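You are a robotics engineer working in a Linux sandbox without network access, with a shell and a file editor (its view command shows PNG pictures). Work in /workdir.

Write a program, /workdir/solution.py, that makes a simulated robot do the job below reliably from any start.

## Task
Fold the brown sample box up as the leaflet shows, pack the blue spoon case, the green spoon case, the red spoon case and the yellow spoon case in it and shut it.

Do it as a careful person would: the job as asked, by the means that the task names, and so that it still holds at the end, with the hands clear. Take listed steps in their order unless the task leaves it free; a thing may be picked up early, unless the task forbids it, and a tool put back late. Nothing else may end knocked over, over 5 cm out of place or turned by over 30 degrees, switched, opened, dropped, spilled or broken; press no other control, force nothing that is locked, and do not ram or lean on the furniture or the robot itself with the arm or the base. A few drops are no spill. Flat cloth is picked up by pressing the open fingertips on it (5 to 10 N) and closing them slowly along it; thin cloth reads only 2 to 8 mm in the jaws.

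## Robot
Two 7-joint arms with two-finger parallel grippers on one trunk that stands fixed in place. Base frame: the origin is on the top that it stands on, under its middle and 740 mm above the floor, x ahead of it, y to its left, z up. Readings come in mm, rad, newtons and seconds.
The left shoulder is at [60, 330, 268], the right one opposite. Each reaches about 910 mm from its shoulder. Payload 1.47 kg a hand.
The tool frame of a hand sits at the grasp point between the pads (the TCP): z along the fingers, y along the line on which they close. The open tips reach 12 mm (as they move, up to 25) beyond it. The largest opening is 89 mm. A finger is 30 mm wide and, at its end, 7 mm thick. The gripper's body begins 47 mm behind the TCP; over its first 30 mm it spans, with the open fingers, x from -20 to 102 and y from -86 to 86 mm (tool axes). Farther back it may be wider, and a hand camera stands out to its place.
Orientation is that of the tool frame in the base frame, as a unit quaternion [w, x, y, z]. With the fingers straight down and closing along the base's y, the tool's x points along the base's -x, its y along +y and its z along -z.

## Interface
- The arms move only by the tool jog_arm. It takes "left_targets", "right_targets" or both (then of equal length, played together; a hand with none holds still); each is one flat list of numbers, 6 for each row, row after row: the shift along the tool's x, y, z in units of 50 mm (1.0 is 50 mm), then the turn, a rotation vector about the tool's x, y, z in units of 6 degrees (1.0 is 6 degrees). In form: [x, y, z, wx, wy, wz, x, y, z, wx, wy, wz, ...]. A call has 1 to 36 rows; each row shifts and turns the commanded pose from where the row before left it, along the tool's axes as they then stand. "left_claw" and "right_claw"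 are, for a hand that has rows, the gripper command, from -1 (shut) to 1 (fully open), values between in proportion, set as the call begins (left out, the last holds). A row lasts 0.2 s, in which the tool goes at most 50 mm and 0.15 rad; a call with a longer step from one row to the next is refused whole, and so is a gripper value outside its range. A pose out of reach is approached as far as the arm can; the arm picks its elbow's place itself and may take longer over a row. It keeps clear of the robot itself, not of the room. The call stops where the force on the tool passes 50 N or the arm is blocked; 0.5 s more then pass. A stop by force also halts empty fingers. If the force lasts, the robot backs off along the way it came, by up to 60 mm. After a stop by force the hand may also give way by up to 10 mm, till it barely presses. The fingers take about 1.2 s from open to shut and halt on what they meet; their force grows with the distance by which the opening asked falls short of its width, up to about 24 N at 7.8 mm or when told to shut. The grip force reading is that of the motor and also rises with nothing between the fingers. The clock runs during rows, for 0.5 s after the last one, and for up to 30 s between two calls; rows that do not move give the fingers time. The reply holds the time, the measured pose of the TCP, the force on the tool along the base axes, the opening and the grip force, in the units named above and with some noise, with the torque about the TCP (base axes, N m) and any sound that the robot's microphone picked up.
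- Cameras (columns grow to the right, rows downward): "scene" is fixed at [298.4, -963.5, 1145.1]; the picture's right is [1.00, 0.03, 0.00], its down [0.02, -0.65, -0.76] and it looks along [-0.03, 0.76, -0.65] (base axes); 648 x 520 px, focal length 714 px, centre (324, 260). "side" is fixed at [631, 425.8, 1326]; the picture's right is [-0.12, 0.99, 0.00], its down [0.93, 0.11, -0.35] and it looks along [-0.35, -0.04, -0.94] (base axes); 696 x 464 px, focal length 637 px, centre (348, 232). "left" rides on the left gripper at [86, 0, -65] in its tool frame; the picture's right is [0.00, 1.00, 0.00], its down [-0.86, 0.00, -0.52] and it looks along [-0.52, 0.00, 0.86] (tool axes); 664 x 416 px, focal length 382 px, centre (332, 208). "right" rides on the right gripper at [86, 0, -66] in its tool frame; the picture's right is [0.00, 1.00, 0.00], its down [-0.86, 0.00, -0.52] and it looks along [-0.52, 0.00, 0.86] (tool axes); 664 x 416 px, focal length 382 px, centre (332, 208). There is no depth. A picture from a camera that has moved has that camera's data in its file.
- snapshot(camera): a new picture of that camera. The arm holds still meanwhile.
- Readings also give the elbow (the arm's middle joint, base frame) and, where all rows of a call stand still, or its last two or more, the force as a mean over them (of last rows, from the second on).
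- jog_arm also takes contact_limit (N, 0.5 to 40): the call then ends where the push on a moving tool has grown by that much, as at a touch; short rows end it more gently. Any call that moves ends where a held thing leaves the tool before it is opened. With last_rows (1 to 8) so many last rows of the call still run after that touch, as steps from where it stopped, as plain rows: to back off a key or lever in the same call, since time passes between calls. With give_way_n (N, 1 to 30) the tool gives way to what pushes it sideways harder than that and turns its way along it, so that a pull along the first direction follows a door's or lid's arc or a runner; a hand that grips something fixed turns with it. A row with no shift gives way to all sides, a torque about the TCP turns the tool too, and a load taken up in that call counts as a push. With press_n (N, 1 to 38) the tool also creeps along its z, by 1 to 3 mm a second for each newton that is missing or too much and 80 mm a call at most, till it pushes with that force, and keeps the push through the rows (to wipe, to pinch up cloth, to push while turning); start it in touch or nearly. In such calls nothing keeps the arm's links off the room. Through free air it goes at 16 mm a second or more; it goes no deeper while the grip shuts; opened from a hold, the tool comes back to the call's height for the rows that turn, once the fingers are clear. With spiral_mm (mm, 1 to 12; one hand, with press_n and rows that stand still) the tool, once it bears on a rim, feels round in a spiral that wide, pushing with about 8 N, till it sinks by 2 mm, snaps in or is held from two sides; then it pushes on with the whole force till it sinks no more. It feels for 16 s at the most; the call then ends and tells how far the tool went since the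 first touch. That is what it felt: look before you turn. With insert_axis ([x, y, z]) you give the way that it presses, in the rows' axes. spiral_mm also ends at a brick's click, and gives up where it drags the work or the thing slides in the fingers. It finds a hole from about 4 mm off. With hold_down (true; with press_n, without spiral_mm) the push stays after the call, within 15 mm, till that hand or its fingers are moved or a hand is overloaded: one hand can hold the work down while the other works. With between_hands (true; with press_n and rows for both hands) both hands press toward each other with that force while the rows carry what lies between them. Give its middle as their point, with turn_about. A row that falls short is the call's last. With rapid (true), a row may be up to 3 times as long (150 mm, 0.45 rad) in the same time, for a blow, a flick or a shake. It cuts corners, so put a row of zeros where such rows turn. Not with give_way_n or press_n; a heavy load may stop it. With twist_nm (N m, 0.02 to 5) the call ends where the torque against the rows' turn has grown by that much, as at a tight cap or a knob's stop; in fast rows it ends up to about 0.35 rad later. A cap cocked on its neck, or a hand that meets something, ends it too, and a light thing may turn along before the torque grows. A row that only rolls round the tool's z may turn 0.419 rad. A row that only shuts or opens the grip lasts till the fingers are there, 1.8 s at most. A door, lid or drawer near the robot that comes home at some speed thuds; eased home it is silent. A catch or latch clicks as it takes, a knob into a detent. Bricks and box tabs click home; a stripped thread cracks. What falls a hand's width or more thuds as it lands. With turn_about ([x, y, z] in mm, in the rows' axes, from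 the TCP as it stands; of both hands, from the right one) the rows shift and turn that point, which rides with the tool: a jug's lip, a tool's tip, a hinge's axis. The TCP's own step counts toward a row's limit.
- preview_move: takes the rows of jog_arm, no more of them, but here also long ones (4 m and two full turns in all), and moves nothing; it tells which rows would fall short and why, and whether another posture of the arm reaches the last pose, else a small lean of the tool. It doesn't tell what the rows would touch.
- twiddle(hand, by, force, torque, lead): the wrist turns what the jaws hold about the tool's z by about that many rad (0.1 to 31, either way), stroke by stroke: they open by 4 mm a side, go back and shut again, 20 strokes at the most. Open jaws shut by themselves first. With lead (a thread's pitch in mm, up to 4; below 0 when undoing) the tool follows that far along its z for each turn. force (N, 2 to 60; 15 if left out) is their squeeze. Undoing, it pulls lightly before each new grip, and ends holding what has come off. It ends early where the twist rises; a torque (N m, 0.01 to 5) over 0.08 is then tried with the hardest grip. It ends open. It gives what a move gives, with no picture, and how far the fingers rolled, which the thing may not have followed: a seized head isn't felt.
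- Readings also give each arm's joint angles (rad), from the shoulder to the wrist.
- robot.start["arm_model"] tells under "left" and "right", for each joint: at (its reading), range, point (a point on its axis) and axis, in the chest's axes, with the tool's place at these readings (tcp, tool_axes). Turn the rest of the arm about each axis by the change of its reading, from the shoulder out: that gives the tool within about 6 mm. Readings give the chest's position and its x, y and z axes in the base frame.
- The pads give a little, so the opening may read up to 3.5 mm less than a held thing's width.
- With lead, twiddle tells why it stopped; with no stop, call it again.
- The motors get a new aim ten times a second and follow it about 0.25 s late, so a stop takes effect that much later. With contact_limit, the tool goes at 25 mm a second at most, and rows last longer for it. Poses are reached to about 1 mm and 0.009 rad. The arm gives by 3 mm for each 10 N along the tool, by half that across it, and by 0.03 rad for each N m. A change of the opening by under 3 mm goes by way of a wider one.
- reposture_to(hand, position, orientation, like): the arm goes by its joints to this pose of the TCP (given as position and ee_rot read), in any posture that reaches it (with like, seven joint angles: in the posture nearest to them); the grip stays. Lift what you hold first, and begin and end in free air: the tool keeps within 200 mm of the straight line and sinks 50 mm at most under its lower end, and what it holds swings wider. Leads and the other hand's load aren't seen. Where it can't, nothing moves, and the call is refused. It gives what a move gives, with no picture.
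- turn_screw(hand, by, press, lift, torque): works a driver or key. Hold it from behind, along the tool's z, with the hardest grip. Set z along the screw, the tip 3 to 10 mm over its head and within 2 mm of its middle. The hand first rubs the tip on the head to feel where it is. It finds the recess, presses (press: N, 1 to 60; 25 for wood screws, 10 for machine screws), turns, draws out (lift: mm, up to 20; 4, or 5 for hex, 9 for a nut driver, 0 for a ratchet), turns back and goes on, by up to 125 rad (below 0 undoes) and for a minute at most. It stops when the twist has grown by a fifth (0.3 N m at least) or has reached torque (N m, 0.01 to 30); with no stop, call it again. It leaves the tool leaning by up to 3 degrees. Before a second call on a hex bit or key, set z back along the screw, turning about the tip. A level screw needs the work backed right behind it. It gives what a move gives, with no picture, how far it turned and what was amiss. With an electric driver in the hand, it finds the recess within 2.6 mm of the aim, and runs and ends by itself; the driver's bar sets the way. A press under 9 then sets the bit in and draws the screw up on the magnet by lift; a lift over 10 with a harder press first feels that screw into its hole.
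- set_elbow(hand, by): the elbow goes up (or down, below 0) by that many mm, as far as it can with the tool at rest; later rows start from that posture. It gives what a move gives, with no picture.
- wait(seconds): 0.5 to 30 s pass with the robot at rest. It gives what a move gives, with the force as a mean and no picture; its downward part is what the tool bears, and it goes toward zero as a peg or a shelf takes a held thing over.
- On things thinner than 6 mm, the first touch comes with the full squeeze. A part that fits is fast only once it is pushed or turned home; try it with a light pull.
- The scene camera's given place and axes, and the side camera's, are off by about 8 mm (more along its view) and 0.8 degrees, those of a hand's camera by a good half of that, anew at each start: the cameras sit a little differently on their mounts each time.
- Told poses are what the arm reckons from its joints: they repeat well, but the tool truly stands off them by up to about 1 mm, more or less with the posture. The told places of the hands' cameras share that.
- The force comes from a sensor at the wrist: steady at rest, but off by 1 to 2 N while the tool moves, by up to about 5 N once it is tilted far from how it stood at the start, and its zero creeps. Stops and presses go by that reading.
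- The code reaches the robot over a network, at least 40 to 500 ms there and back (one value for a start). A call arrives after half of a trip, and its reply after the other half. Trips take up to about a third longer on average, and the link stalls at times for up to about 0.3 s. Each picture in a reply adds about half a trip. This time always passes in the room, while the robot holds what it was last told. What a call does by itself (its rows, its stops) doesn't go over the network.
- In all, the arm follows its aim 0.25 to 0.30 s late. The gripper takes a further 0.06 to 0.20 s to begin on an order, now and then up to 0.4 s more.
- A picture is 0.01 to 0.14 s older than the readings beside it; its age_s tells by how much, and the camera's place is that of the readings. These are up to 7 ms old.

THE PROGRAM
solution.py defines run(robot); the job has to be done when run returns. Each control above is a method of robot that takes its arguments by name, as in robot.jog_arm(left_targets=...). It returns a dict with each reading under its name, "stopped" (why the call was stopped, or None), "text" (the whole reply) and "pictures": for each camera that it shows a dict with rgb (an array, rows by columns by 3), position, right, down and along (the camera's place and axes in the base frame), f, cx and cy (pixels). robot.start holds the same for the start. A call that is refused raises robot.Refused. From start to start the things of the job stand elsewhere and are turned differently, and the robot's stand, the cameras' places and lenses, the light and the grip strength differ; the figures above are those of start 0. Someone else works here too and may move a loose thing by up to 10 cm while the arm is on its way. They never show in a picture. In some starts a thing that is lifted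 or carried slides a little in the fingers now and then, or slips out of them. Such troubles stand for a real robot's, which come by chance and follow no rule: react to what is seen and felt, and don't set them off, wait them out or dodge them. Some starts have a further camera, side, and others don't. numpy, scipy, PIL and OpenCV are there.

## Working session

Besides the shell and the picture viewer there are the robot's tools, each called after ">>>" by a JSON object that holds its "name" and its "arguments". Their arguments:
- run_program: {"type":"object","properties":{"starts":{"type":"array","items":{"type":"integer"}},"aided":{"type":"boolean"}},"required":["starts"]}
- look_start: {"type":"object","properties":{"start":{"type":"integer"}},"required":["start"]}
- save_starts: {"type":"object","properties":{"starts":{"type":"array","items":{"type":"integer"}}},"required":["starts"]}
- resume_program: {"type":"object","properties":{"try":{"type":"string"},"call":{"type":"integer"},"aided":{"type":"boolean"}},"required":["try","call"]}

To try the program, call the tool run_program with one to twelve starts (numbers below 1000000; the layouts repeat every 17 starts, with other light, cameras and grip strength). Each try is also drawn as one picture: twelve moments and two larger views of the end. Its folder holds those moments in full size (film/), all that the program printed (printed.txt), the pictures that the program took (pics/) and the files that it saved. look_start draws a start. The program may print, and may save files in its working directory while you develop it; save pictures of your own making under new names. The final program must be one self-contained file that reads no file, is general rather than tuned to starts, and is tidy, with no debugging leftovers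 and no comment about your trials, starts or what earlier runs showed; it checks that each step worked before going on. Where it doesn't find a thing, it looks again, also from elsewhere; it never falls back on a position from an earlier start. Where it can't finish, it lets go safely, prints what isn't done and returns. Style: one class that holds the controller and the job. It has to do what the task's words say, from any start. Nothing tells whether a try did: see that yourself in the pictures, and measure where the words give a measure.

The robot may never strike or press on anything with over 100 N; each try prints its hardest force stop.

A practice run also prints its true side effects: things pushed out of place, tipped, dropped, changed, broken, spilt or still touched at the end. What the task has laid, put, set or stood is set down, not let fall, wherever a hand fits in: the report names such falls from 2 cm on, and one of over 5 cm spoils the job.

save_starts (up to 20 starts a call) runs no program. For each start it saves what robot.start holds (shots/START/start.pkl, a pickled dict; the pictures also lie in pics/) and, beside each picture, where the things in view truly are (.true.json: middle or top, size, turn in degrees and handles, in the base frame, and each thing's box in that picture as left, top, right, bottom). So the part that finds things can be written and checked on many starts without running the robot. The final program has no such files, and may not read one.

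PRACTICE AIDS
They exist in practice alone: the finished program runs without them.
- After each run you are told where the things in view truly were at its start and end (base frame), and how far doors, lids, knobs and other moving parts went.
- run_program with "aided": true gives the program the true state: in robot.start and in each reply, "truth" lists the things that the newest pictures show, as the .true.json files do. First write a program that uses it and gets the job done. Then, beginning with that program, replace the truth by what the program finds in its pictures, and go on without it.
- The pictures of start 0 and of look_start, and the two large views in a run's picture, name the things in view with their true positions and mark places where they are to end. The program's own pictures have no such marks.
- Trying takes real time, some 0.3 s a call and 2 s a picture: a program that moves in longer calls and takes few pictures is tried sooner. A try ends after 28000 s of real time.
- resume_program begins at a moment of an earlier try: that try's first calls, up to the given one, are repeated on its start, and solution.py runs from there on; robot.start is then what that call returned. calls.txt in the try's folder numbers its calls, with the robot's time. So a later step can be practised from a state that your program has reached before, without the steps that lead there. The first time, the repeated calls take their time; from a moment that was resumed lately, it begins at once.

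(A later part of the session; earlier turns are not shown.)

```bash
cd /workdir && cat src/e_plan.py
```

```text
    # ------------------------------------------------------------------ the ways to do each step

    def steps(self):
        """What is still to do, in its order: a name, a function for its stances and one that does it."""
        creases = [(self.crease_stances, self.crease)]
        steps = [*itertools.product(['left side', 'right side'], creases),
                 *itertools.product([name for name in PANELS if 'ear' in name], [(self.ear_stances, self.tuck_ear)]),
                 ('front wall', (self.front_stances, self.roll_front)),
                 *itertools.product(['left wing', 'right wing', 'flap'], creases),
                 *itertools.product(HUES, [(self.case_stances, self.pack)]),
                 ('back wall', (self.back_stances, self.raise_back)),
                 ('lid', (self.lid_stances, self.shut_lid))]
        return [(name, *functions) for name, functions in steps if name not in self.done]

    def crease_stances(self, name):
        _, crease, out, corners = PANELS[name]
        along, length = np.cross(UP, out), ((corners - np.array(crease)) @ out[:2]).max()
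        ways = []
        for shift in (0,) if 'wing' in name else (0, -32, 32):
            origin = np.r_[crease, 0] + along * shift
            for camera, other in itertools.product((along, -along), repeat=2):
                at = upright(origin, out, camera)
                hold = holding(origin - out * (114 if name == 'flap' else 140), -out, other)
                ways.append(stance([at(length + 14, 0), at(-28, 8)], [hold], at=at, out=out, length=length))
        return ways

    def ear_stances(self, name):
        _, crease, out, _ = PANELS[name]
        side = V * np.sign(crease[1])
        sweep = []
        for angle in np.linspace(-50, 165, 18):
            face = out * sin(angle) + side * cos(angle)
            sweep.append(out * 63.5 + side * 91.5 + UP * 16 + 36 * (out * cos(angle) - side * sin(angle))
                         + face * (1.5 + 15 * abs(face[0]) + 12 * abs(face[1])))
        return [stance([tip_pose(point, -UP, camera) for point in sweep[::5] + sweep[-1:]],
                       [holding(U * shift - side * 50, -side, other)], path=[tip_pose(p, -UP, camera) for p in sweep])
                for shift in (0, -25, 25) for camera, other in itertools.product((U, -U), repeat=2)]

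    def front_stances(self, name):
        ways = []
        for side in (V, -V):
            edge, at = upright(113.5 * U + 15 * side, U, side), upright(30 * side, U, side)
            ways.append(stance([edge(66, 0), at(167, 110), at(56, 8)], [holding(-25 * U - 48 * side, -U, -side)],
                               gaps=(40, 0), edge=edge, at=at))
        return ways

    def grasps(self, colour):
        """For each hand, the most upright ways to take a case by its width: the case's place and the pose in its frame."""
        found, least = [], {}
        for lean, tilt, turn, hand in itertools.product((0, 15, -15, 28, -28, 40, -40), (0, 8, -8), (0, 180), HANDS):
            case, tips = self.cases[colour] + UP * turn, (-8 * sin(lean), 0, GRASP_HEIGHT + 15 * abs(sin(lean)))
            held, taken = (tip_pose(tips, leaning(U, lean) + V * sin(a), U, CASE_WIDTH) for a in (0, tilt))
            pose, slant = placed(case, taken), abs(lean) + abs(tilt)
            room = self.room(hand, *stack([pose, self.approach(pose), above(pose, HOVER)]), GRASP_GAP, LINK_BALLS)
            if room.min() > 0 and slant <= least.setdefault(hand, slant):
                found.append((hand, case, taken, held))
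        return found

    @staticmethod
    def approach(grasp):
        return above(moved(grasp, -90 * grasp[1][:, 2]), HOVER)

    def case_stances(self, name):
        ways = []
        for hand, case, taken, held in self.grasps(name):
            for slot, turn in itertools.product(set(range(len(SLOTS))) - set(self.slots.values()), (90, -90)):
                pose = placed(SLOTS[slot] + UP * turn, moved(held, -UP))
                if pose[1][1, 2] * SLOTS[slot][1] > -5:
                    ways.append(stance([pose], gaps=(44, 0), hands=[hand], case=case, taken=taken, slot=slot))
        return ways

    def back_stances(self, name):
        ways = []
        for camera, other in itertools.product((V, -V), repeat=2):
            pinch = [tip_pose(LID_PIVOT + 169.5 * rising(angle) + 14 * rising(87 + .8 * angle),
                              leaning(U, .8 * angle - 3), camera) for angle in range(0, 46, 5)]
            push = [pushing(LID_PIVOT + (169 - angle / 12) * rising(angle), 30 - max(0, angle - 50) / 2, camera, 25)
                    for angle in [12, *range(20, 96, 5)]]
            ways.append(stance([pinch[0], pinch[-1], moved(push[0], -32 * U), push[8], push[-1]],
                               [tip_pose(PINCH, -UP, other)], gaps=(24, 24), pinch=pinch, push=push))
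        return ways

    def lid_stances(self, name):
        def stop(u, z):
            pose = tip_pose((u, 0, z), leaning(U, 22), U, 80)
            return moved(pose, 15 * pose[1][:, 0])

        ways = []
        for camera in (V, -V):
            def press(lid, u=3.5, camera=camera):
                pose = tip_pose((u, 0, 48.5 + ((u + 66.5) * cos(lid) + 1.5) / sin(lid)), leaning(-U, 30), camera, 84)
                return moved(pose, -42 * rising(150))

            push = []
            for angle in np.linspace(16, 68, 14):
                share = np.clip((2 * angle - 60) / 50, 0, 1)
                low = pushing(lid_end(angle, angle), 30, camera, 27, 84)
                high = pushing(lid_end(angle, angle) - 36.5 * rising(2 * angle) + 1.5 * rising(2 * angle - 90), 30, camera, 0, 84)
                push.append(moved(low, share * (high[0] - low[0])))
            ways.append(stance([moved(push[0], -20 * U), push[7], press(90)], [stop(81, 33.5), stop(53, 68)],
                               gaps=(84, 80), push=push, press=press, stop=stop))
        return ways

    # ------------------------------------------------------------------ where a step can be done

    def arm_at(self, hand, poses, gap, places):
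        """For each place of the box: the least margin of an arm that comes down and passes these poses, and its balls."""
        poses = [above(poses[0], HOVER), *poses]
        points, turns = stack(poses)
        points = spread(places, points)
        turns = (yaw(places[:, 2])[:, None] @ turns).reshape(-1, 3, 3)
        links, joints, margin = self.posture(hand, points.reshape(-1, 3), turns, np.tile(np.arange(len(poses)) > 1, len(places)))
        balls = self.balls(hand, links, gap)
        margin = np.minimum(margin, self.clearance(balls)).reshape(points.shape[:2])
        margin = np.where(points[..., 2] < 32, np.minimum(margin, self.support(points) - 10), margin).min(1)
        joints = joints.reshape(*points.shape[:2], 7)
        margin[np.any((abs(joints - joints[:, :1])[..., 6] > 3) & (joints[..., 5] > .3), axis=1)] = -99
        return margin, balls.reshape(*points.shape[:2], *balls.shape[1:])

    def leeway(self, name, ways, places, enough=25):
        """The margin of each way and hand for a step at each place of the box, till one has enough; and those options."""
        options = [(way, hand) for way in ways for hand in way.hands]
        margins = np.full((len(options) + 1, len(places)), -99.0)
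        limit = np.minimum(self.support(places) - 60, 40)
        if family(name):
            points = spread(places, edges(self.folds, family(name)))
            limit = np.min([limit, self.off_robot(points).min(1), self.off_things(points).min(1) - 2], axis=0)
        for row, (way, hand) in zip(margins, options):
            left = np.flatnonzero((limit > 0) & (margins.max(0) < enough))
            if len(left):
                margin, mine = self.arm_at(hand, way.work, way.gaps[0], places[left])
                keep = margin > 0
                left, margin, mine = left[keep], np.minimum(margin, limit[left])[keep], mine[keep]
            if len(left) and way.hold:
                held, theirs = self.arm_at(OTHER[hand], way.hold, way.gaps[1], places[left])
                margin = np.minimum(margin, held)
                for k in np.flatnonzero(margin > 0):
                    apart = self.apart(mine[k], theirs[k], hands=False)
                    margin[k] = min(margin[k], apart[:2, 0].min(), apart[:, 1:].min())
            if len(left):
                row[left] = margin
        return margins, options

    def off_robot(self, points):
        """How far points, and what lies under them, stay from the arms' feet and from the pole."""
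        pole = norm(points[..., :2] - np.clip(points[..., :1], -25, 35) * (points[..., 2:] > 52) * (1, 0)) - 50
        return np.minimum(self.off_feet(points * (1, 1, 0)), pole)

    def off_things(self, points):
        cells = np.moveaxis((points - MAP_CORNER)[..., :2] / CELL, -1, 0)
        return ndimage.map_coordinates(self.ground, cells, order=1, mode='nearest')

    # ------------------------------------------------------------------ moving the box

    def handles(self):
        """Poses in which a hand can move the box: a pinch of a standing wall or, while there is none, a press."""
        if 'front wall' in self.done:
            return [tip_pose(PINCH, -UP, camera) for camera in (V, -V)]
        poses = []
        for name in [name for name in CREASED if name in self.done][:2]:
            _, crease, out, _ = PANELS[name]
            wall = out * cos(self.folds[name]) + UP * sin(self.folds[name])
            poses += [tip_pose(np.r_[crease, CARD / 2] + 18 * wall, -wall, np.cross(way, out)) for way in (UP, -UP)]
        return poses or [tip_pose((u, 0, CARD), -UP, camera) for u in (0, -175) for camera in (U, -U, V, -V)]

    def way_out(self, places, shape):
        """The costs and the predecessors of ways from the box's place; layer 0 is for a box that is let go."""
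        here = np.argmin(norm(places - self.place))
        outline = np.r_[edges(self.folds, spacing=30), [0 * U, -175 * U]]
        points = spread(places, outline)
        gaps = np.array([self.off_things(points).min(1) - 12, self.support(points).min(1) / 2 + 50,
                         self.off_robot(points[:, outline[:, 2] > 15]).min(1, initial=99) - 8])
        allowed = np.all(gaps > np.minimum(gaps[:, [here]] - 3, 0), axis=0)
        toll = 1 + np.maximum(20 - gaps, 0).sum(0) / 6 + np.maximum(-self.off_robot(points).min(1), 0) / 25
        grips = list(itertools.product(HANDS, self.handles()))
        layers = np.zeros((len(grips) + 1, len(places)), bool)
        layers[0] = allowed
        for layer, (hand, pose) in zip(layers[1:], grips):
            layer[allowed] = self.arm_at(hand, [pose], 24, places[allowed])[0] > 2
        nodes = np.arange(layers.size).reshape(layers.shape)
        links = [(nodes[0][layer], own[layer], np.full(layer.sum(), 200.0)) for layer, own in zip(layers[1:], nodes[1:])]
        cells = np.arange(len(places)).reshape(shape)
        for step in [step for step in itertools.product((-1, 0, 1), repeat=3) if step > (0, 0, 0)]:
            onward = np.roll(cells, step, (0, 1, 2)).ravel()
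            length = norm((places[onward] - places)[:, :2])
            layer, start = np.nonzero(layers[1:] & layers[1:, onward] & (length < 50) & (shape[2] > abs(step[2])))
            cost = np.hypot(length[start], 30 * step[2]) * np.maximum(toll[start], toll[onward[start]])
            links.append((nodes[layer + 1, start], nodes[layer + 1, onward[start]], cost))
        first, second, cost = map(np.concatenate, zip(*links))
        graph = sparse.csr_matrix((cost, (first, second)), (layers.size, layers.size))
        costs, before = dijkstra(graph, directed=False, indices=here, return_predecessors=True)
        return costs[:len(places)] + 60 * toll, before, grips

    def opening(self, steps):
        """The steps with the first crease in front to which the flat blank can be brought."""
        for name in sorted(CREASED, key=lambda name: self.tries[name] // 3):
            order = sorted(steps, key=lambda step: step[0] != name)
            with suppress(Trouble):
                if self.leeway(name, order[0][1](name), self.place[None])[0].max() > 0 or self.plan_move(order):
                    return order
        raise Trouble('there is no place for the flat box where a crease can be reached')

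    def plan_move(self, steps):
        """The hand, its grip and the first leg of a way to where most of the next steps can be done, and if that is all."""
        x, y, angle = self.place
        turns = np.arange(0, 360 if self.done else 1, 10)  # a press cannot turn the flat blank
        places = grid(np.arange(x % 25 - 50, 600, 25), np.arange(y % 25 - 675, 675, 25), angle + turns)
        shape, places = places.shape[:3], places.reshape(-1, 3)
        costs, before, grips = self.way_out(places, shape)
        goals, least = np.flatnonzero(np.isfinite(costs) & (before[:len(places)] >= 0)), np.full(len(places), 25.0)
        for number, (name, stances, _) in enumerate(steps):
            margin = self.leeway(name, stances(name), places[goals])[0].max(0)
            needed = 8 if number or not (margin > 1).any() else min(8, margin.max() - 1)
            if not (margin > needed).any():
                if not number:
                    raise Trouble('there is no place for the box where the %s can be reached' % name)
                break
            least[goals] = np.minimum(least[goals], margin)
            goals = goals[margin > needed]
        way = [goals[np.argmin(costs[goals] - 40 * least[goals])]]
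        while before[way[0]] >= 0:
            way.insert(0, before[way[0]])
        layer = way[1] // len(places)
        leg = places[[node % len(places) for node in itertools.takewhile(lambda n: n // len(places) == layer, way[1:])]]
        leg[:, 2] = np.unwrap(leg[:, 2], period=360)
        leg[1:-1] = (leg[:-2] + 2 * leg[1:-1] + leg[2:]) / 4
        return *grips[layer - 1], leg, len(leg) == len(way) - 2
```

```bash
cd /workdir && cat src/f_ops.py src/g_job.py src/h_run.py
```

```text
    def move_box(self, steps):
        """Slide the box, leg by leg, to a place that suits the next steps."""
        for _ in range(6):
            hand, pose, leg, last = self.plan_move(steps)
            self.grip(dict.fromkeys(HANDS, 0))
            self.travel({hand: placed(self.place, above(pose, HOVER))}, [placed(place, pose) for place in leg[::-2]])
            self.look([hand])
            if self.done:
                self.pinch(hand, pose, 6 if 'front wall' in self.done else 1.5)
                self.nudge(hand, UP)
            else:
                self.press(hand, pose, 11)
            for first in range(1, len(leg), 3):
                pose = moved(pose, UP * (self.aim[hand][0] - pose[0]))
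                self.jog({hand: [placed(place, pose) for place in leg[first:first + 3]]}, step=14)
                self.place = leg[first:first + 3][-1]
                if norm(self.force(hand)[:2]) > 12:
                    raise Trouble('the box is stuck')
                if not self.done:
                    self.bear(hand, 11)
                if norm(self.posture(hand, *stack([self.aim[hand]]))[0][3][0] - self.last[hand + '_elbow']) > 130:
                    break
            last = last and norm(self.place - leg[-1]) < 1
            self.let_go()
            self.locate([hand])
            if last:
                break

    # ------------------------------------------------------------------ touching the box

    def begin(self, way, hand):
        """Bring both hands over their first poses and make sure of the box's place."""
        self.grip(dict.fromkeys(HANDS, 0))
        self.travel({name: placed(self.place, above(poses[0], HOVER))
                     for name, poses in ((hand, way.work), (OTHER[hand], way.hold))})
        self.look(HANDS)

    def descend(self, hand, pose):
        """Come straight down to a pose, and stop at any touch on the way."""
        self.go(hand, [above(pose, self.aim[hand][0][2])])
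        self.tare(hand)
        self.go(hand, [pose], step=5, limit=7)

    def bear(self, hand, newtons):
        """Bring the downward push of a hand to about this force."""
        for _ in range(12):
            missing = newtons - self.force(hand)[2]
            if -8 < missing < 3:
                return
            self.nudge(hand, -UP * np.clip(missing / 12, -1, 1.5) - UP * .25 * np.sign(missing), step=.5)
        raise Trouble('the %s hand finds nothing to press on' % hand)

    def press(self, hand, pose, newtons):
        self.descend(hand, moved(pose, 7 * UP))
        self.go(hand, [moved(pose, UP)], step=1)
        self.bear(hand, newtons)

    def pinch(self, hand, pose, thickness):
        """Take hold of standing card that is at least this thick."""
        self.grip({hand: 24})
        self.descend(hand, pose)
        self.grip({hand: 0})
        if not thickness < self.gap(hand) < thickness + 8:
            raise Trouble('the %s hand has not got the card' % hand)

    def let_go(self, hands=HANDS):
        """Open a pinch, ease off a press and rise."""
        low = [hand for hand in hands if self.aim[hand][0][2] < HOVER - 1]
        self.grip({hand: 24 for hand in hands if 1 < self.gap(hand) < 18})
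        if low:
            self.jog({hand: [moved(self.aim[hand], -10 * self.aim[hand][1][:, 2])] for hand in low}, step=5)
            self.rise(low)

    def prise(self, hand, at, out, length, newtons, arcs):
        """Catch the edge of a flat panel by friction and bend it up, so that it stays a little off the table."""
        self.descend(hand, at(length + 12, 4))
        self.go(hand, [at(length + 12, -.6)], step=.8)
        for _ in range(3):
            if self.force(hand)[2] < 1:
                self.nudge(hand, -.6 * UP)
        self.nudge(hand, -6.5 * out, step=1)
        for _ in range(7):
            missing = newtons - self.force(hand) @ out
            if missing > 1.5:
                self.nudge(hand, -out * min(3, missing / 3), step=.5)
        angle = 0
        for arc in arcs:
            start, edge = self.aim[hand], [out * cos(a) + UP * sin(a) for a in np.linspace(angle, angle + arc, 6)]
            push = self.force(hand) @ edge[0]
            if push < 1.5:
                break
            inward = np.clip((newtons - push) / 4, -1.5, 1.5) * edge[0]
            self.jog({hand: [moved(start, yaw(self.place[2]) @ (length * (edge[k] - edge[0]) - inward * k / 5))
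                             for k in range(1, 6)]})
            angle += arc
        self.nudge(hand, 10 * (out + UP))
        self.go(hand, [at(length + 14, 45)])

    def settle(self, name, states, least):
        """Rise, see how a crease stands, and note its step as done if it is bent far enough."""
        self.let_go()
        self.look(HANDS, states)
        if self.folds[name] < least:
            raise Trouble('the %s stands at only %.0f degrees' % (name, self.folds[name]))
        self.done.add(name)

    # ------------------------------------------------------------------ the steps

    def crease(self, name, way, hand):
        """Lift a side, a wing or the flap and fold it right over, so that it springs back to upright."""
        at, length = way.at, way.length
        self.begin(way, hand)
        self.press(OTHER[hand], way.hold[0], 27)
        self.look([hand])
        if self.folds.get(name, 0) < 15:
            self.prise(hand, at, way.out, length, (14, 12, 16)[self.tries[name] % 3], (8, 10, 12))
        radius, last = (33, 171) if 'side' in name else (28, 168)
        under = 1 - length * sin(10)
        path = [at(length * cos(a) + 4.5, length * sin(a) + under) for a in np.linspace(10, 50, 8)]
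        path += [at(length * cos(a) + 8, min(radius, length * sin(50) + under)) for a in (60, 70, 80)]
        path += [at(radius * cos(a) + 1.5 * sin(a) + 6.5 * min(1, (180 - a) / 30), 1.5 + radius * sin(a) - 1.5 * cos(a))
                 for a in np.linspace(90, last, 10)]
        self.go(hand, [at(length + 14, 45), at(length + 14, 1), *path], step=6, rest=1)
        self.nudge(hand, 60 * UP, step=15)
        self.settle(name, [{**dict.fromkeys(family(name), -33.0 * (angle > 40)), name: angle}
                           for angle in (83, 0, 12, 30, 55)], 65)

    def tuck_ear(self, name, way, hand):
        """Sweep an ear round into the box, so that it springs back to square."""
        self.begin(way, hand)
        self.press(OTHER[hand], way.hold[0], 20)
        self.look([hand])
        self.descend(hand, way.path[0])
        self.go(hand, way.path[1:], rest=1)
        self.go(hand, way.path[-2:-10:-2])
        self.settle(name, [{name: angle} for angle in (80, -33, 0, 30)], 55)

    def roll_front(self, name, way, hand):
        """Stand the front wall up, roll its top over the ears and pinch the inner wall home."""
        at = way.at
        self.begin(way, hand)
        self.press(OTHER[hand], way.hold[0], 23)
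        self.look([hand])
        if self.folds.get(name, 0) < 15:
            self.prise(hand, way.edge, U, 52, (12, 14, 11)[self.tries[name] % 3], (10, 12, 13, 15))
            self.go(hand, [at(149, 40)], gap=60, rest=4)
            self.descend(hand, at(149, 1.5))
            self.go(hand, [at(135, 2), at(116, 8)], step=5)
            self.go(hand, [at(116, 14)], gap=0, rest=5)
            if self.gap(hand) < 1.5:
                raise Trouble('the inner wall did not lift')
            self.go(hand, [at(68 + 48 * cos(a), 14 + 47 * sin(a)) for a in range(10, 91, 10)], step=5)
            self.go(hand, [at(72, 70)], gap=40, rest=3)
            self.go(hand, [at(85, 110)])
            self.folds.update({'front wall': 25.0, 'wall top': 20.0, 'inner wall': 0.0})
        self.go(hand, [at(167, 110), at(167, 58)], gap=40)
        over = [at(90.5 + 33 * cos(a), 48.5 + 33 * sin(a)) for a in range(100, 161, 15)]
        self.go(hand, [at(127, 68), at(97, 78), *over], step=6)
        self.go(hand, [at(58, 50), at(56, 37), at(56, 24)], step=3)
        self.let_go([OTHER[hand]])
        self.go(hand, [at(56, 8)], step=2)
        self.go(hand, [at(63.5, 8)], gap=0, step=2, rest=5)
        if not 6 < self.gap(hand) < 12:
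            raise Trouble('the front wall is %.0f mm thick' % self.gap(hand))
        self.folds.update(ROLLED)
        self.settle(name, [ROLLED, {'front wall': 45, 'wall top': 60, 'inner wall': 60}], 80)

    def pack(self, colour, way, hand):
        """Take a case and set it down in its place in the box."""
        self.grip({hand: GRASP_GAP, OTHER[hand]: 0})
        self.travel({hand: self.approach(placed(way.case, way.taken))})
        if not self.spot_cases([self.snap(hand)], [colour]):
            del self.cases[colour]
            raise Trouble('the %s case is not where it was' % colour)
        shift = self.cases[colour] - way.case
        shift[2] = wrap(shift[2], 180)
        if abs(shift).max() > 12:
            raise Trouble('the %s case has moved' % colour)
        grasp = placed(way.case + shift, way.taken)
        self.jog({hand: [self.approach(grasp), moved(grasp, -30 * grasp[1][:, 2])]}, step=20)
        self.jog({hand: [grasp]}, step=5, limit=7)
        self.grip({hand: 0})
        del self.cases[colour]
        if not 14 < self.gap(hand) < 41:
            self.grip({hand: GRASP_GAP})
            raise Trouble('the %s case is not in the fingers' % colour)
        self.load[hand] = 12.0
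        try:
            self.rise([hand])
            self.travel({hand: placed(self.place, above(way.work[0], HOVER))})
            self.look([hand])
            self.set_down(hand, placed(self.place, way.work[0]))
        except Trouble:
            if self.gap(hand) > 10:
                self.rise([hand])
                self.travel({hand: above(grasp, HOVER)})
                self.set_down(hand, grasp)
            raise
        finally:
            self.load[hand] = 0.0
        self.rise([hand])
        self.spot_cases([self.snap(hand)], [colour])
        self.slots[colour] = way.slot
        self.done.add(colour)

    def set_down(self, hand, pose):
        """Lower the held case till it stands, and open the fingers a little."""
        if self.gap(hand) < 10:
            raise Trouble('the case has slipped out')
        self.jog({hand: [above(pose, self.aim[hand][0][2])]})
        try:
            self.jog({hand: [moved(pose, -UP)]}, step=5, limit=6)
        except Trouble:
            if self.gap(hand) < 10 or self.aim[hand][0][2] > pose[0][2] + 12:
                raise
        self.grip({hand: self.gap(hand) + 8})

    def raise_back(self, name, way, hand):
        """Lift the lid by its flap, then push it up till the back wall stands, which creases both."""
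        self.begin(way, hand)
        self.pinch(OTHER[hand], way.hold[0], 6)
        self.look([hand])
        if self.folds.get(name, 0) < 5:
            self.pinch(hand, way.pinch[0], 1.5)
            self.go(hand, way.pinch[1:] + way.pinch[-2:3:-1], step=10)
            self.grip({hand: 30})
            self.jog({hand: [moved(self.aim[hand], -56 * self.aim[hand][1][:, 2])]})
            self.folds.update({'back wall': 7.0, 'lid': 8.0})
        self.go(hand, [above(way.work[2], 135)], gap=0)
        self.descend(hand, way.work[2])
        self.go(hand, way.push, step=10)
        self.go(hand, [moved(pose, -3 * U) for pose in way.push[-4:4:-2]])
        self.nudge(hand, -40 * U)
        self.settle(name, [{'back wall': angle, 'lid': angle} for angle in (25, 0, 8, 16, 34)], 18)

    def shut_lid(self, name, way, hand):
        """Push the lid over against a hand that stops the box, tuck the flap in with that hand and press the lid home."""
        other, press, stop = OTHER[hand], way.press, way.stop
        self.begin(way, hand)
        self.grip({hand: 84, other: 80})
        self.descend(other, way.hold[0])
        self.go(other, [stop(69, 33.5)], step=5)
        self.descend(hand, way.work[0])
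        self.go(hand, way.push, step=10)
        self.go(hand, [press(55, -15), press(62, -5), press(68)], step=5)
        self.go(other, [stop(78, 35), stop(78, 68)], step=10)
        self.go(other, [stop(53, 68)], step=3)
        self.go(hand, [press(76)], step=1.5, limit=12)
        self.go(other, [stop(80, 72), stop(90, 85)], step=8)
        for angle in (80, 84, 87, 89):
            self.go(hand, [press(angle)], step=1.5)
            if self.force(hand)[2] > 12:
                raise Trouble('the lid jams at %d degrees' % angle)
        self.bear(hand, 15)
        self.last = self.robot.wait(seconds=5)
        self.nudge(hand, 12 * UP - 2 * U, step=2)
        self.nudge(hand, 40 * UP - 20 * U, step=6)
        self.settle(name, [SHUT] + [{**SHUT, 'lid': angle} for angle in (80, 70, 55)]
                    + [{'back wall': angle, 'lid': angle} for angle in (25, 35, 45)], 84)

    # ------------------------------------------------------------------ the job

    def survey(self):
        """Look round the table, find the box and the cases, and map what else stands there."""
        self.grip(dict.fromkeys(HANDS, 0))
        triples = []
        for hand, gain in self.views(AREA):
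            triples.append(self.stereo(hand))
            if gain < .05 or len(triples) > 7:
                break
        shots = [triple[0] for triple in triples]
        self.balance(shots)
        if self.search(shots) < .4:
            self.find_box()
        self.fit(shots, reaches=(24, 12, 6))
        self.spot_cases(shots, HUES)
        self.map_room(triples)
        self.map_room(triples + self.calibrate(shots))
        self.find_cases(set(HUES) - set(self.spot_cases(shots, HUES)))

    def calibrate(self, shots=()):
        """Find how each hand's camera sits from pictures of the box from several sides; gives those pictures."""
        outline = spread(self.place, edges(self.folds)) * (1, 1, 0)
        triples = [self.stereo(hand) for hand in HANDS
                   for _, gain in itertools.islice(self.views(outline, [hand], again=.5), 2) if gain > .25]
        own = [triple[0] for triple in triples]
        share = self.fit([*shots, *own], list(self.folds), (12, 12, 6, 4), calibrate=True)
        self.calibrated = len(own) == 4 and share > .6
        return triples

    def look(self, hands, states=({},), reaches=(12, 6, 4)):
        """Fit the box to new pictures, in the best of some states of its creases; raises if it has moved away."""
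        shots, place = [self.snap(hand) for hand in hands], self.place
        self.scan(shots, states)
        folds = dict(self.folds)
        loose = [name for name in folds if name not in ROLLED or 'front wall' not in self.done]
        if self.fit(shots, loose, reaches) < .5:
            self.place, self.folds = place, folds
            raise Trouble('the box is not where it was')

    def locate(self, hands=HANDS):
        """Find the box again after it may have moved."""
        try:
            self.look(hands, reaches=(24, 12, 6, 4))
        except Trouble:
            self.find_box()

    def find_box(self):
        """Look for the box from where the hands are, then from elsewhere."""
        near = [] if self.place is None else [self.discs(spread(self.place, edges(self.folds, spacing=80)) * (1, 1, 0), 60)]
        shots = []
        for hand, _ in itertools.chain([(hand, 0) for hand in HANDS],
                                       *(itertools.islice(self.views(area), 5) for area in [*near, AREA])):
            shots.append(self.snap(hand))
            if len(shots) > 1 and self.search(shots[-4:]) > .5 and self.fit(shots[-4:], reaches=(24, 12, 6, 4)) > .6:
                return
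        raise Trouble('the box is nowhere to be seen')

    def find_cases(self, colours):
        """Look for cases, first round the others and then all over the table."""
        near = [self.discs(np.array(list(self.cases.values())) * (1, 1, 0), 80)] if self.cases else []
        views = itertools.chain(*(itertools.islice(self.views(area), count) for area, count in zip([*near, AREA], (4, 9))))
        while colours:
            hand, _ = next(views, (None, 0))
            if not hand:
                break
            colours = colours - set(self.spot_cases([self.snap(hand)], colours))
        if colours - set(self.cases):
            raise Trouble('a case is nowhere to be seen: ' + ', '.join(colours))

    def attempt(self, steps):
        """Do the next step in the way that has most room, or move the box where there is none."""
        name, stances, act = steps[0]
        self.find_cases(set(HUES) - set(self.cases) - self.done)
        for _ in range(3):
            margins, options = self.leeway(name, stances(name), self.place[None], enough=99)
            ranked = sorted((self.effort(*option) - 4 * min(margin, 20), number)
                            for number, (margin, option) in enumerate(zip(margins[:, 0], options)) if margin > 0)
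            if ranked and not self.stuck:
                return act(name, *options[ranked[self.tries[name] // 2 % len(ranked)][1]])
            self.stuck = False
            self.move_box(steps)
            if not self.calibrated:
                self.calibrate()
        raise Trouble('the box does not come to a place where the %s can be reached' % name)

    def effort(self, way, hand):
        """How far the arms have to turn to take up a stance."""
        return sum(5 * abs(self.posture(name, *stack([placed(self.place, poses[0])]))[1][0] - self.joints(name)).sum()
                   for name, poses in ((hand, way.work), (OTHER[hand], way.hold)) if poses)

    def withdraw(self):
        """Let go and rise, whatever the hands were doing."""
        for hands in (HANDS, HANDS[:1], HANDS[1:]):
            with suppress(Trouble):
                self.let_go(hands)

    def run(self):
        try:
            self.survey()
            while steps := self.steps():
                steps = steps if self.done else self.opening(steps)
                name = steps[0][0]
                try:
                    self.attempt(steps)
                except Trouble as trouble:
                    self.tries[name] += 1
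                    if self.tries[name] > 7:
                        raise
                    print('Trying the %s again: %s.' % (name, trouble))
                    self.stuck = self.tries[name] % 4 == 0
                    self.withdraw()
                    self.locate()
            print('The box is folded, packed and shut.')
        except Trouble as trouble:
            print('Not done: %s (%s).' % (', '.join(step[0] for step in self.steps()), trouble))
        self.withdraw()


def run(robot):
    Job(robot).run()
```

```bash
cd /workdir && cat mk.py dev/w.py lg.sh pic.py build.sh dev/ed.py; ls dev runs | head -150
```

```text
"""mk.py [stop=NAME] [from=RUN:CALL] [patch=CODE]: build solution.py with the dev wrapper"""
import sys,subprocess,base64,zlib
a=dict(x.split('=',1) for x in sys.argv[1:])
res,call='',0
if a.get('patch','').endswith('.py'): a['patch']=open(a['patch']).read()
if 'from' in a:
    run,call=a['from'].split(':'); res=base64.b64encode(zlib.compress(open(f'runs/{run}/state{call}.pkl','rb').read())).decode()
open('/tmp/opt.py','w').write(f"\n\nSTOP={a.get('stop')!r}\nCALL={call}\nPATCH={a.get('patch','')!r}\nRESUME={res!r}\n")
subprocess.run(['./build.sh','/tmp/opt.py','dev/w.py'])


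import base64, pickle, sys, time, zlib, traceback
np.set_printoptions(precision=1, suppress=True, linewidth=250)
SH={'left front ear':'LFE','right front ear':'RFE','left back ear':'LBE','right back ear':'RBE','left side':'LS','right side':'RS','front wall':'FW','wall top':'WT','inner wall':'IW','back wall':'BW','lid':'LID','lid flap':'FL','left lid wing':'LW','right lid wing':'RW','flap':'FL','left wing':'LW','right wing':'RW'}
LOG=open('log.txt','w')
def log(*a): print(*a,file=LOG,flush=True)
class Spy:
    def __init__(s,r): s.r=r; s.start=r.start; s.Refused=r.Refused; s.n=0; s.job=None; s.T={}; s.t=0
    def __getattr__(s,name):
        f=getattr(s.r,name)
        def call(**k):
            fr=sys._getframe(1); st=[]
            while fr and fr.f_code.co_name!='run':
                if fr.f_code.co_name not in('jog','go','nudge','<listcomp>','<genexpr>','attempt','follow','views'): st.append(fr.f_code.co_name)
                fr=fr.f_back
            s.n+=1
            try: o=f(**k)
            except s.Refused as e: log(s.n,'REFUSED',e); raise
            j=s.job; w='/'.join(list(dict.fromkeys(st[::-1]))[-3:])
            if name=='snapshot':
                for t in o.get('truth',[]): s.T[t['name']]=t
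                s.seen={t['name'] for t in o.get('truth',[])}
                log(s.n,'snap',k['camera'],w)
            else:
                s.t=o['time_s']; pl=j.place if j.place is not None and 'survey' not in st else np.zeros(3); out=[]
                for h in HANDS:
                    mv=k.get('hand')==h or any(k.get(h+'_targets',[])) or h+'_claw' in k; F=(np.array(o[h+'_ft_force'])-j.zero[h])@yaw(pl[2])
                    if mv: out.append('%s %s F%s g%.1f'%(h[0].upper(),(np.array(o[h+'_position'])-pl*(1,1,0))@yaw(pl[2]),F,o[h+'_finger_gap']))
                    elif norm(F)>4: out.append('%s F%s'%(h[0],F))
                snd=[l for l in o['text'].splitlines() if 'sound' in l.lower() or 'heard' in l.lower() or 'micro' in l.lower()]
                log(s.n,'%.0fs'%s.t,name[:3],w,*out,o['stopped'] or '',*snd)
            return o
        return call
class Dev(Job):
    def truth(s):
        T=s.robot.T; b=T.get('brown sample box')
        if not b: return ''
        tp=np.array([*b['centre'][:2],b['yaw']-90]); e=s.place-tp; e[2]=wrap(e[2],180); e=np.r_[(e*(1,1,0))@yaw(s.place[2])[:,:2],e[2]]
        return 'ERR %s tilt %s '%(e,b['tilt'])+' '.join(f"{SH[n[17:]]}={t['now']:.0f}" for n,t in T.items() if 'now' in t and n[17:] in SH and abs(t['now'])>.5)
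    def fit(s,*a,**k):
        r=Job.fit(s,*a,**k); log('  FIT %.2f'%r,s.place,' '.join('%s=%.0f'%(SH.get(n,n),v) for n,v in s.folds.items() if abs(v)>.5 and n in SH)); t=s.truth()
        if t: log('  TRU',t)
        return r
    def sight_case(s,shot,c):
        r=Job.sight_case(s,shot,c); s.sc[c]=max(s.sc.get(c,0),r[0]); return r
    def spot_cases(s,shots,colours,*a,**k):
        s.sc={}
        r=Job.spot_cases(s,shots,colours,*a,**k)
        for c in colours:
            t=s.robot.T.get(c+' spoon case'); si=[]
            log('  CASE',c,s.cases.get(c) if c in r else None,'%.2f'%s.sc.get(c,0),'true',t and (t['centre'],t['yaw'],t['tilt']))
        return r
    def plan_move(s,steps):
        t=time.time(); r=Job.plan_move(s,steps); log('  MOVE',r[0],r[1][0],r[1][1][:,0],r[2][0],'->',r[2][-1],len(r[2]),r[3],'%.0fs'%(time.time()-t)); return r
    def attempt(s,steps):
        d={k:v for k,v in s.__dict__.items() if k not in('robot','field','ground','last')}
        pickle.dump(d,open('state%d.pkl'%s.robot.n,'wb')); log('== STEP',steps[0][0],'call',s.robot.n,'try',s.tries[steps[0][0]],'t %.0f'%s.robot.t,'real %.0f'%(time.time()-T0))
        if steps[0][0]==STOP: raise KeyboardInterrupt
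        try: return Job.attempt(s,steps)
        except Trouble as e: log('!! TROUBLE',steps[0][0],e); raise
T0=time.time()
def run(robot):
    r=Spy(robot)
    if RESUME:
        j=Dev.__new__(Dev); j.__dict__.update(pickle.loads(zlib.decompress(base64.b64decode(RESUME)))); j.robot=r; j.last=robot.start; r.n=CALL
        if 'left_position' not in j.last or True: r.job=j; j.last=r.wait(seconds=.5)
        j.chart(j.things,np.zeros((0,3))); j.survey=lambda:None
    else: j=Dev(r)
    r.job=j
    try: exec(PATCH,{**globals(),'j':j,'r':r}); j.run()
    except KeyboardInterrupt: print('stopped')
    except Exception: print(traceback.format_exc()[-1500:]); log(traceback.format_exc())
    log('END t %.0f'%r.t,'real %.0f'%(time.time()-T0))
#!/bin/bash
# lg.sh RUN [from-call] [to-call] : brief log;  with a 4th argument all calls
awk -v a=${2:-0} -v b=${3:-99999} -v all=$4 '{ if ($1 ~ /^[0-9]+$/) n=$1; if (n>=a && n<=b) { if (all=="") { if ($1 !~ /^[0-9]+$/ || /stopped|REFUSED|click|thud/) print n": "$0 } else if ($0 !~ / snap |\/bear|survey/) print } }' runs/$1/log.txt | sed 's/  */ /g; s/\[ /[/g; s/ \]/]/g; s/; the commanded pose is now the measured one//' | cut -c1-175
"""pic.py RUN cols call...: montage of the pictures of these snapshot calls -> v/m.png"""
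import sys,glob,re,subprocess
run=sys.argv[1]
snaps=[int(l.split()[0]) for l in open(f'runs/{run}/log.txt') if re.match(r'\d+ snap',l)]
files=[f for f in sorted(glob.glob(f'runs/{run}/pics/*.png'),key=lambda f:(int(f.split('/')[-1].split('_')[0]),f)) if not f.split('/')[-1].startswith('000')]
files=files[-len(snaps):]
subprocess.run(['python','montage.py','v/m.png',sys.argv[2],'664']+[files[snaps.index(int(c))] for c in sys.argv[3:]])
#!/bin/bash
cat src/a_head.py src/b_util.py src/b_init.py src/c_motion.py src/d_vision.py src/e_plan.py src/f_ops.py src/g_job.py ${@:-src/h_run.py} > solution.py
p='/workdir/src/'
def sub(f,*pairs):
    s=open(p+f).read()
    for a,b in pairs:
        assert s.count(a)==1,(f,s.count(a),a); s=s.replace(a,b)
    open(p+f,'w').write(s)
dev:
base.py
c1.py
c2.py
c3.py
dry.py
e1.py
e10.py
e11.py
e12.py
e13.py
e14.py
e15.py
e16.py
e17.py
e18.py
e19.py
e2.py
e20.py
e21.py
e22.py
e23.py
e3.py
e4.py
e5.py
e6.py
e7.py
e8.py
e9.py
ed.py
fake.py
model.py
ops.py
ortho.py
p1.py
p2.py
p3.py
p4.py
p5.py
p6.py
s1.py
s1run.py
s2run.py
s3run.py
s4run.py
sv
t1.py
t2.py
t3.py
t4.py
v1.py
v2.py
v3.py
v4.py
w.py
x1.py

runs:
002_start9
003_start10
004_start10
005_start10
006_start10
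007_start10
008_start10
009_start10
010_start10
011_start10
012_start10
013_start10
014_start10
015_start10
016_start10
017_start10
018_start10
019_start10
020_start10
021_start10
022_start10
023_start10
024_start10
025_start10
026_start10
027_start10
028_start10
029_start10
030_start10
031_start10
032_start10
033_start10
034_start10
035_start10
036_start10
037_start10
038_start10
039_start0
039_start12
039_start2
039_start3
039_start4
039_start8
040_start0
040_start12
040_start2
040_start8
041_start12
042_start0
042_start1
042_start10
042_start11
042_start2
042_start3
042_start4
042_start5
042_start6
042_start7
042_start8
042_start9
043_start10
044_start0
044_start8
045_start0
046_start0
047_start0
047_start8
```

```bash
cd /workdir && ./lg.sh 047_start8 | tail -60
```

```text
63: CASE yellow [205.4 -467.9 0.] 0.42 true ([206.0, -469.0, 14.0], -1.0, 0)
65: CASE green [201.2 -542.1 174.] 0.59 true ([201.0, -542.0, 14.0], -5.0, 0)
65: == STEP flap call 65 try 0 t 83 real 124
70: FIT 1.00 [65.3 -162.9 184.3] 
70: TRU ERR [-1.3 -0. 0.3] tilt 0 
83: FIT 1.00 [65.6 -162.5 183.9] 
83: TRU ERR [-1.7 -1.4 -0.1] tilt 0 
105: FIT 0.99 [62.8 -166.2 185.4] FL=13
105: TRU ERR [-0.9 -0.8 0.4] tilt 0 FL=12
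105: !! TROUBLE flap the flap stands at only 13 degrees
107: FIT 0.99 [62.9 -166.4 185.4] FL=13
107: TRU ERR [-1. -0.5 0.4] tilt 0 FL=12
107: == STEP flap call 107 try 1 t 150 real 209
111: FIT 1.00 [63.2 -166.5 185.4] FL=12
111: TRU ERR [-1.3 -0.4 0.4] tilt 0 FL=12
124: FIT 1.00 [63.8 -167.3 185.1] FL=12
124: TRU ERR [-1.9 -1.6 0.1] tilt 0 FL=12
145: FIT 1.00 [60.4 -169. 185.9] FL=82
145: TRU ERR [-0.6 -1. -0.1] tilt 0 FL=83
145: == STEP left side call 145 try 0 t 210 real 286
145: MOVE left [-241.8 0. 43.4] [0. 1. 0.] [60.4 -169. 185.9] -> [85.4 106. 115.9] 13 True 3s
148: FIT 1.00 [60.2 -170. 186.] FL=82
148: TRU ERR [-0.2 0. -0.] tilt 0 FL=83
161: FIT 1.00 [83.5 104.4 116.4] FL=82
161: TRU ERR [-1.2 1.2 0.4] tilt 0 FL=82
162: !! TROUBLE left side there is no free way for the arms
164: FIT 1.00 [83.2 105.5 116.2] FL=81
164: TRU ERR [-0.1 1. 0.2] tilt 0 FL=82
164: == STEP left side call 164 try 1 t 242 real 329
164: !! TROUBLE left side there is no free way for the arms
166: FIT 1.00 [83.2 105.5 116.2] FL=80
166: TRU ERR [-0. 0.9 0.2] tilt 0 FL=82
166: == STEP left side call 166 try 2 t 242 real 331
166: !! TROUBLE left side there is no free way for the arms
168: FIT 1.00 [83.2 105.5 116.2] FL=81
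168: TRU ERR [-0.1 1. 0.2] tilt 0 FL=82
168: == STEP left side call 168 try 3 t 242 real 334
168: !! TROUBLE left side there is no free way for the arms
170: FIT 1.00 [83.1 105.5 116.3] FL=81
170: TRU ERR [-0. 1. 0.3] tilt 0 FL=82
170: == STEP left side call 170 try 4 t 242 real 337
170: MOVE left [-243. 0. 43.2] [0. 1. 0.] [83.1 105.5 116.3] -> [58.1 105.5 116.3] 2 True 3s
172: FIT 1.00 [82.5 105.2 116.2] FL=81
172: TRU ERR [-0. 1.7 0.2] tilt 0 FL=82
182: FIT 1.00 [58.8 105.2 116.4] FL=80
182: TRU ERR [-1. 1.9 0.4] tilt 0 FL=80
183: !! TROUBLE left side there is no free way for the arms
185: FIT 1.00 [58.3 106.1 116.3] FL=79
185: TRU ERR [-0. 1.9 0.3] tilt 0 FL=80
185: == STEP left side call 185 try 5 t 269 real 366
185: !! TROUBLE left side there is no free way for the arms
187: FIT 1.00 [58.3 106.3 116.3] FL=78
187: TRU ERR [0.2 1.8 0.3] tilt 0 FL=80
187: == STEP left side call 187 try 6 t 269 real 369
187: !! TROUBLE left side there is no free way for the arms
189: FIT 1.00 [58.3 106.4 116.2] FL=78
189: TRU ERR [0.2 1.8 0.2] tilt 0 FL=80
189: == STEP left side call 189 try 7 t 269 real 372
189: !! TROUBLE left side there is no free way for the arms
189: END t 269 real 373
```

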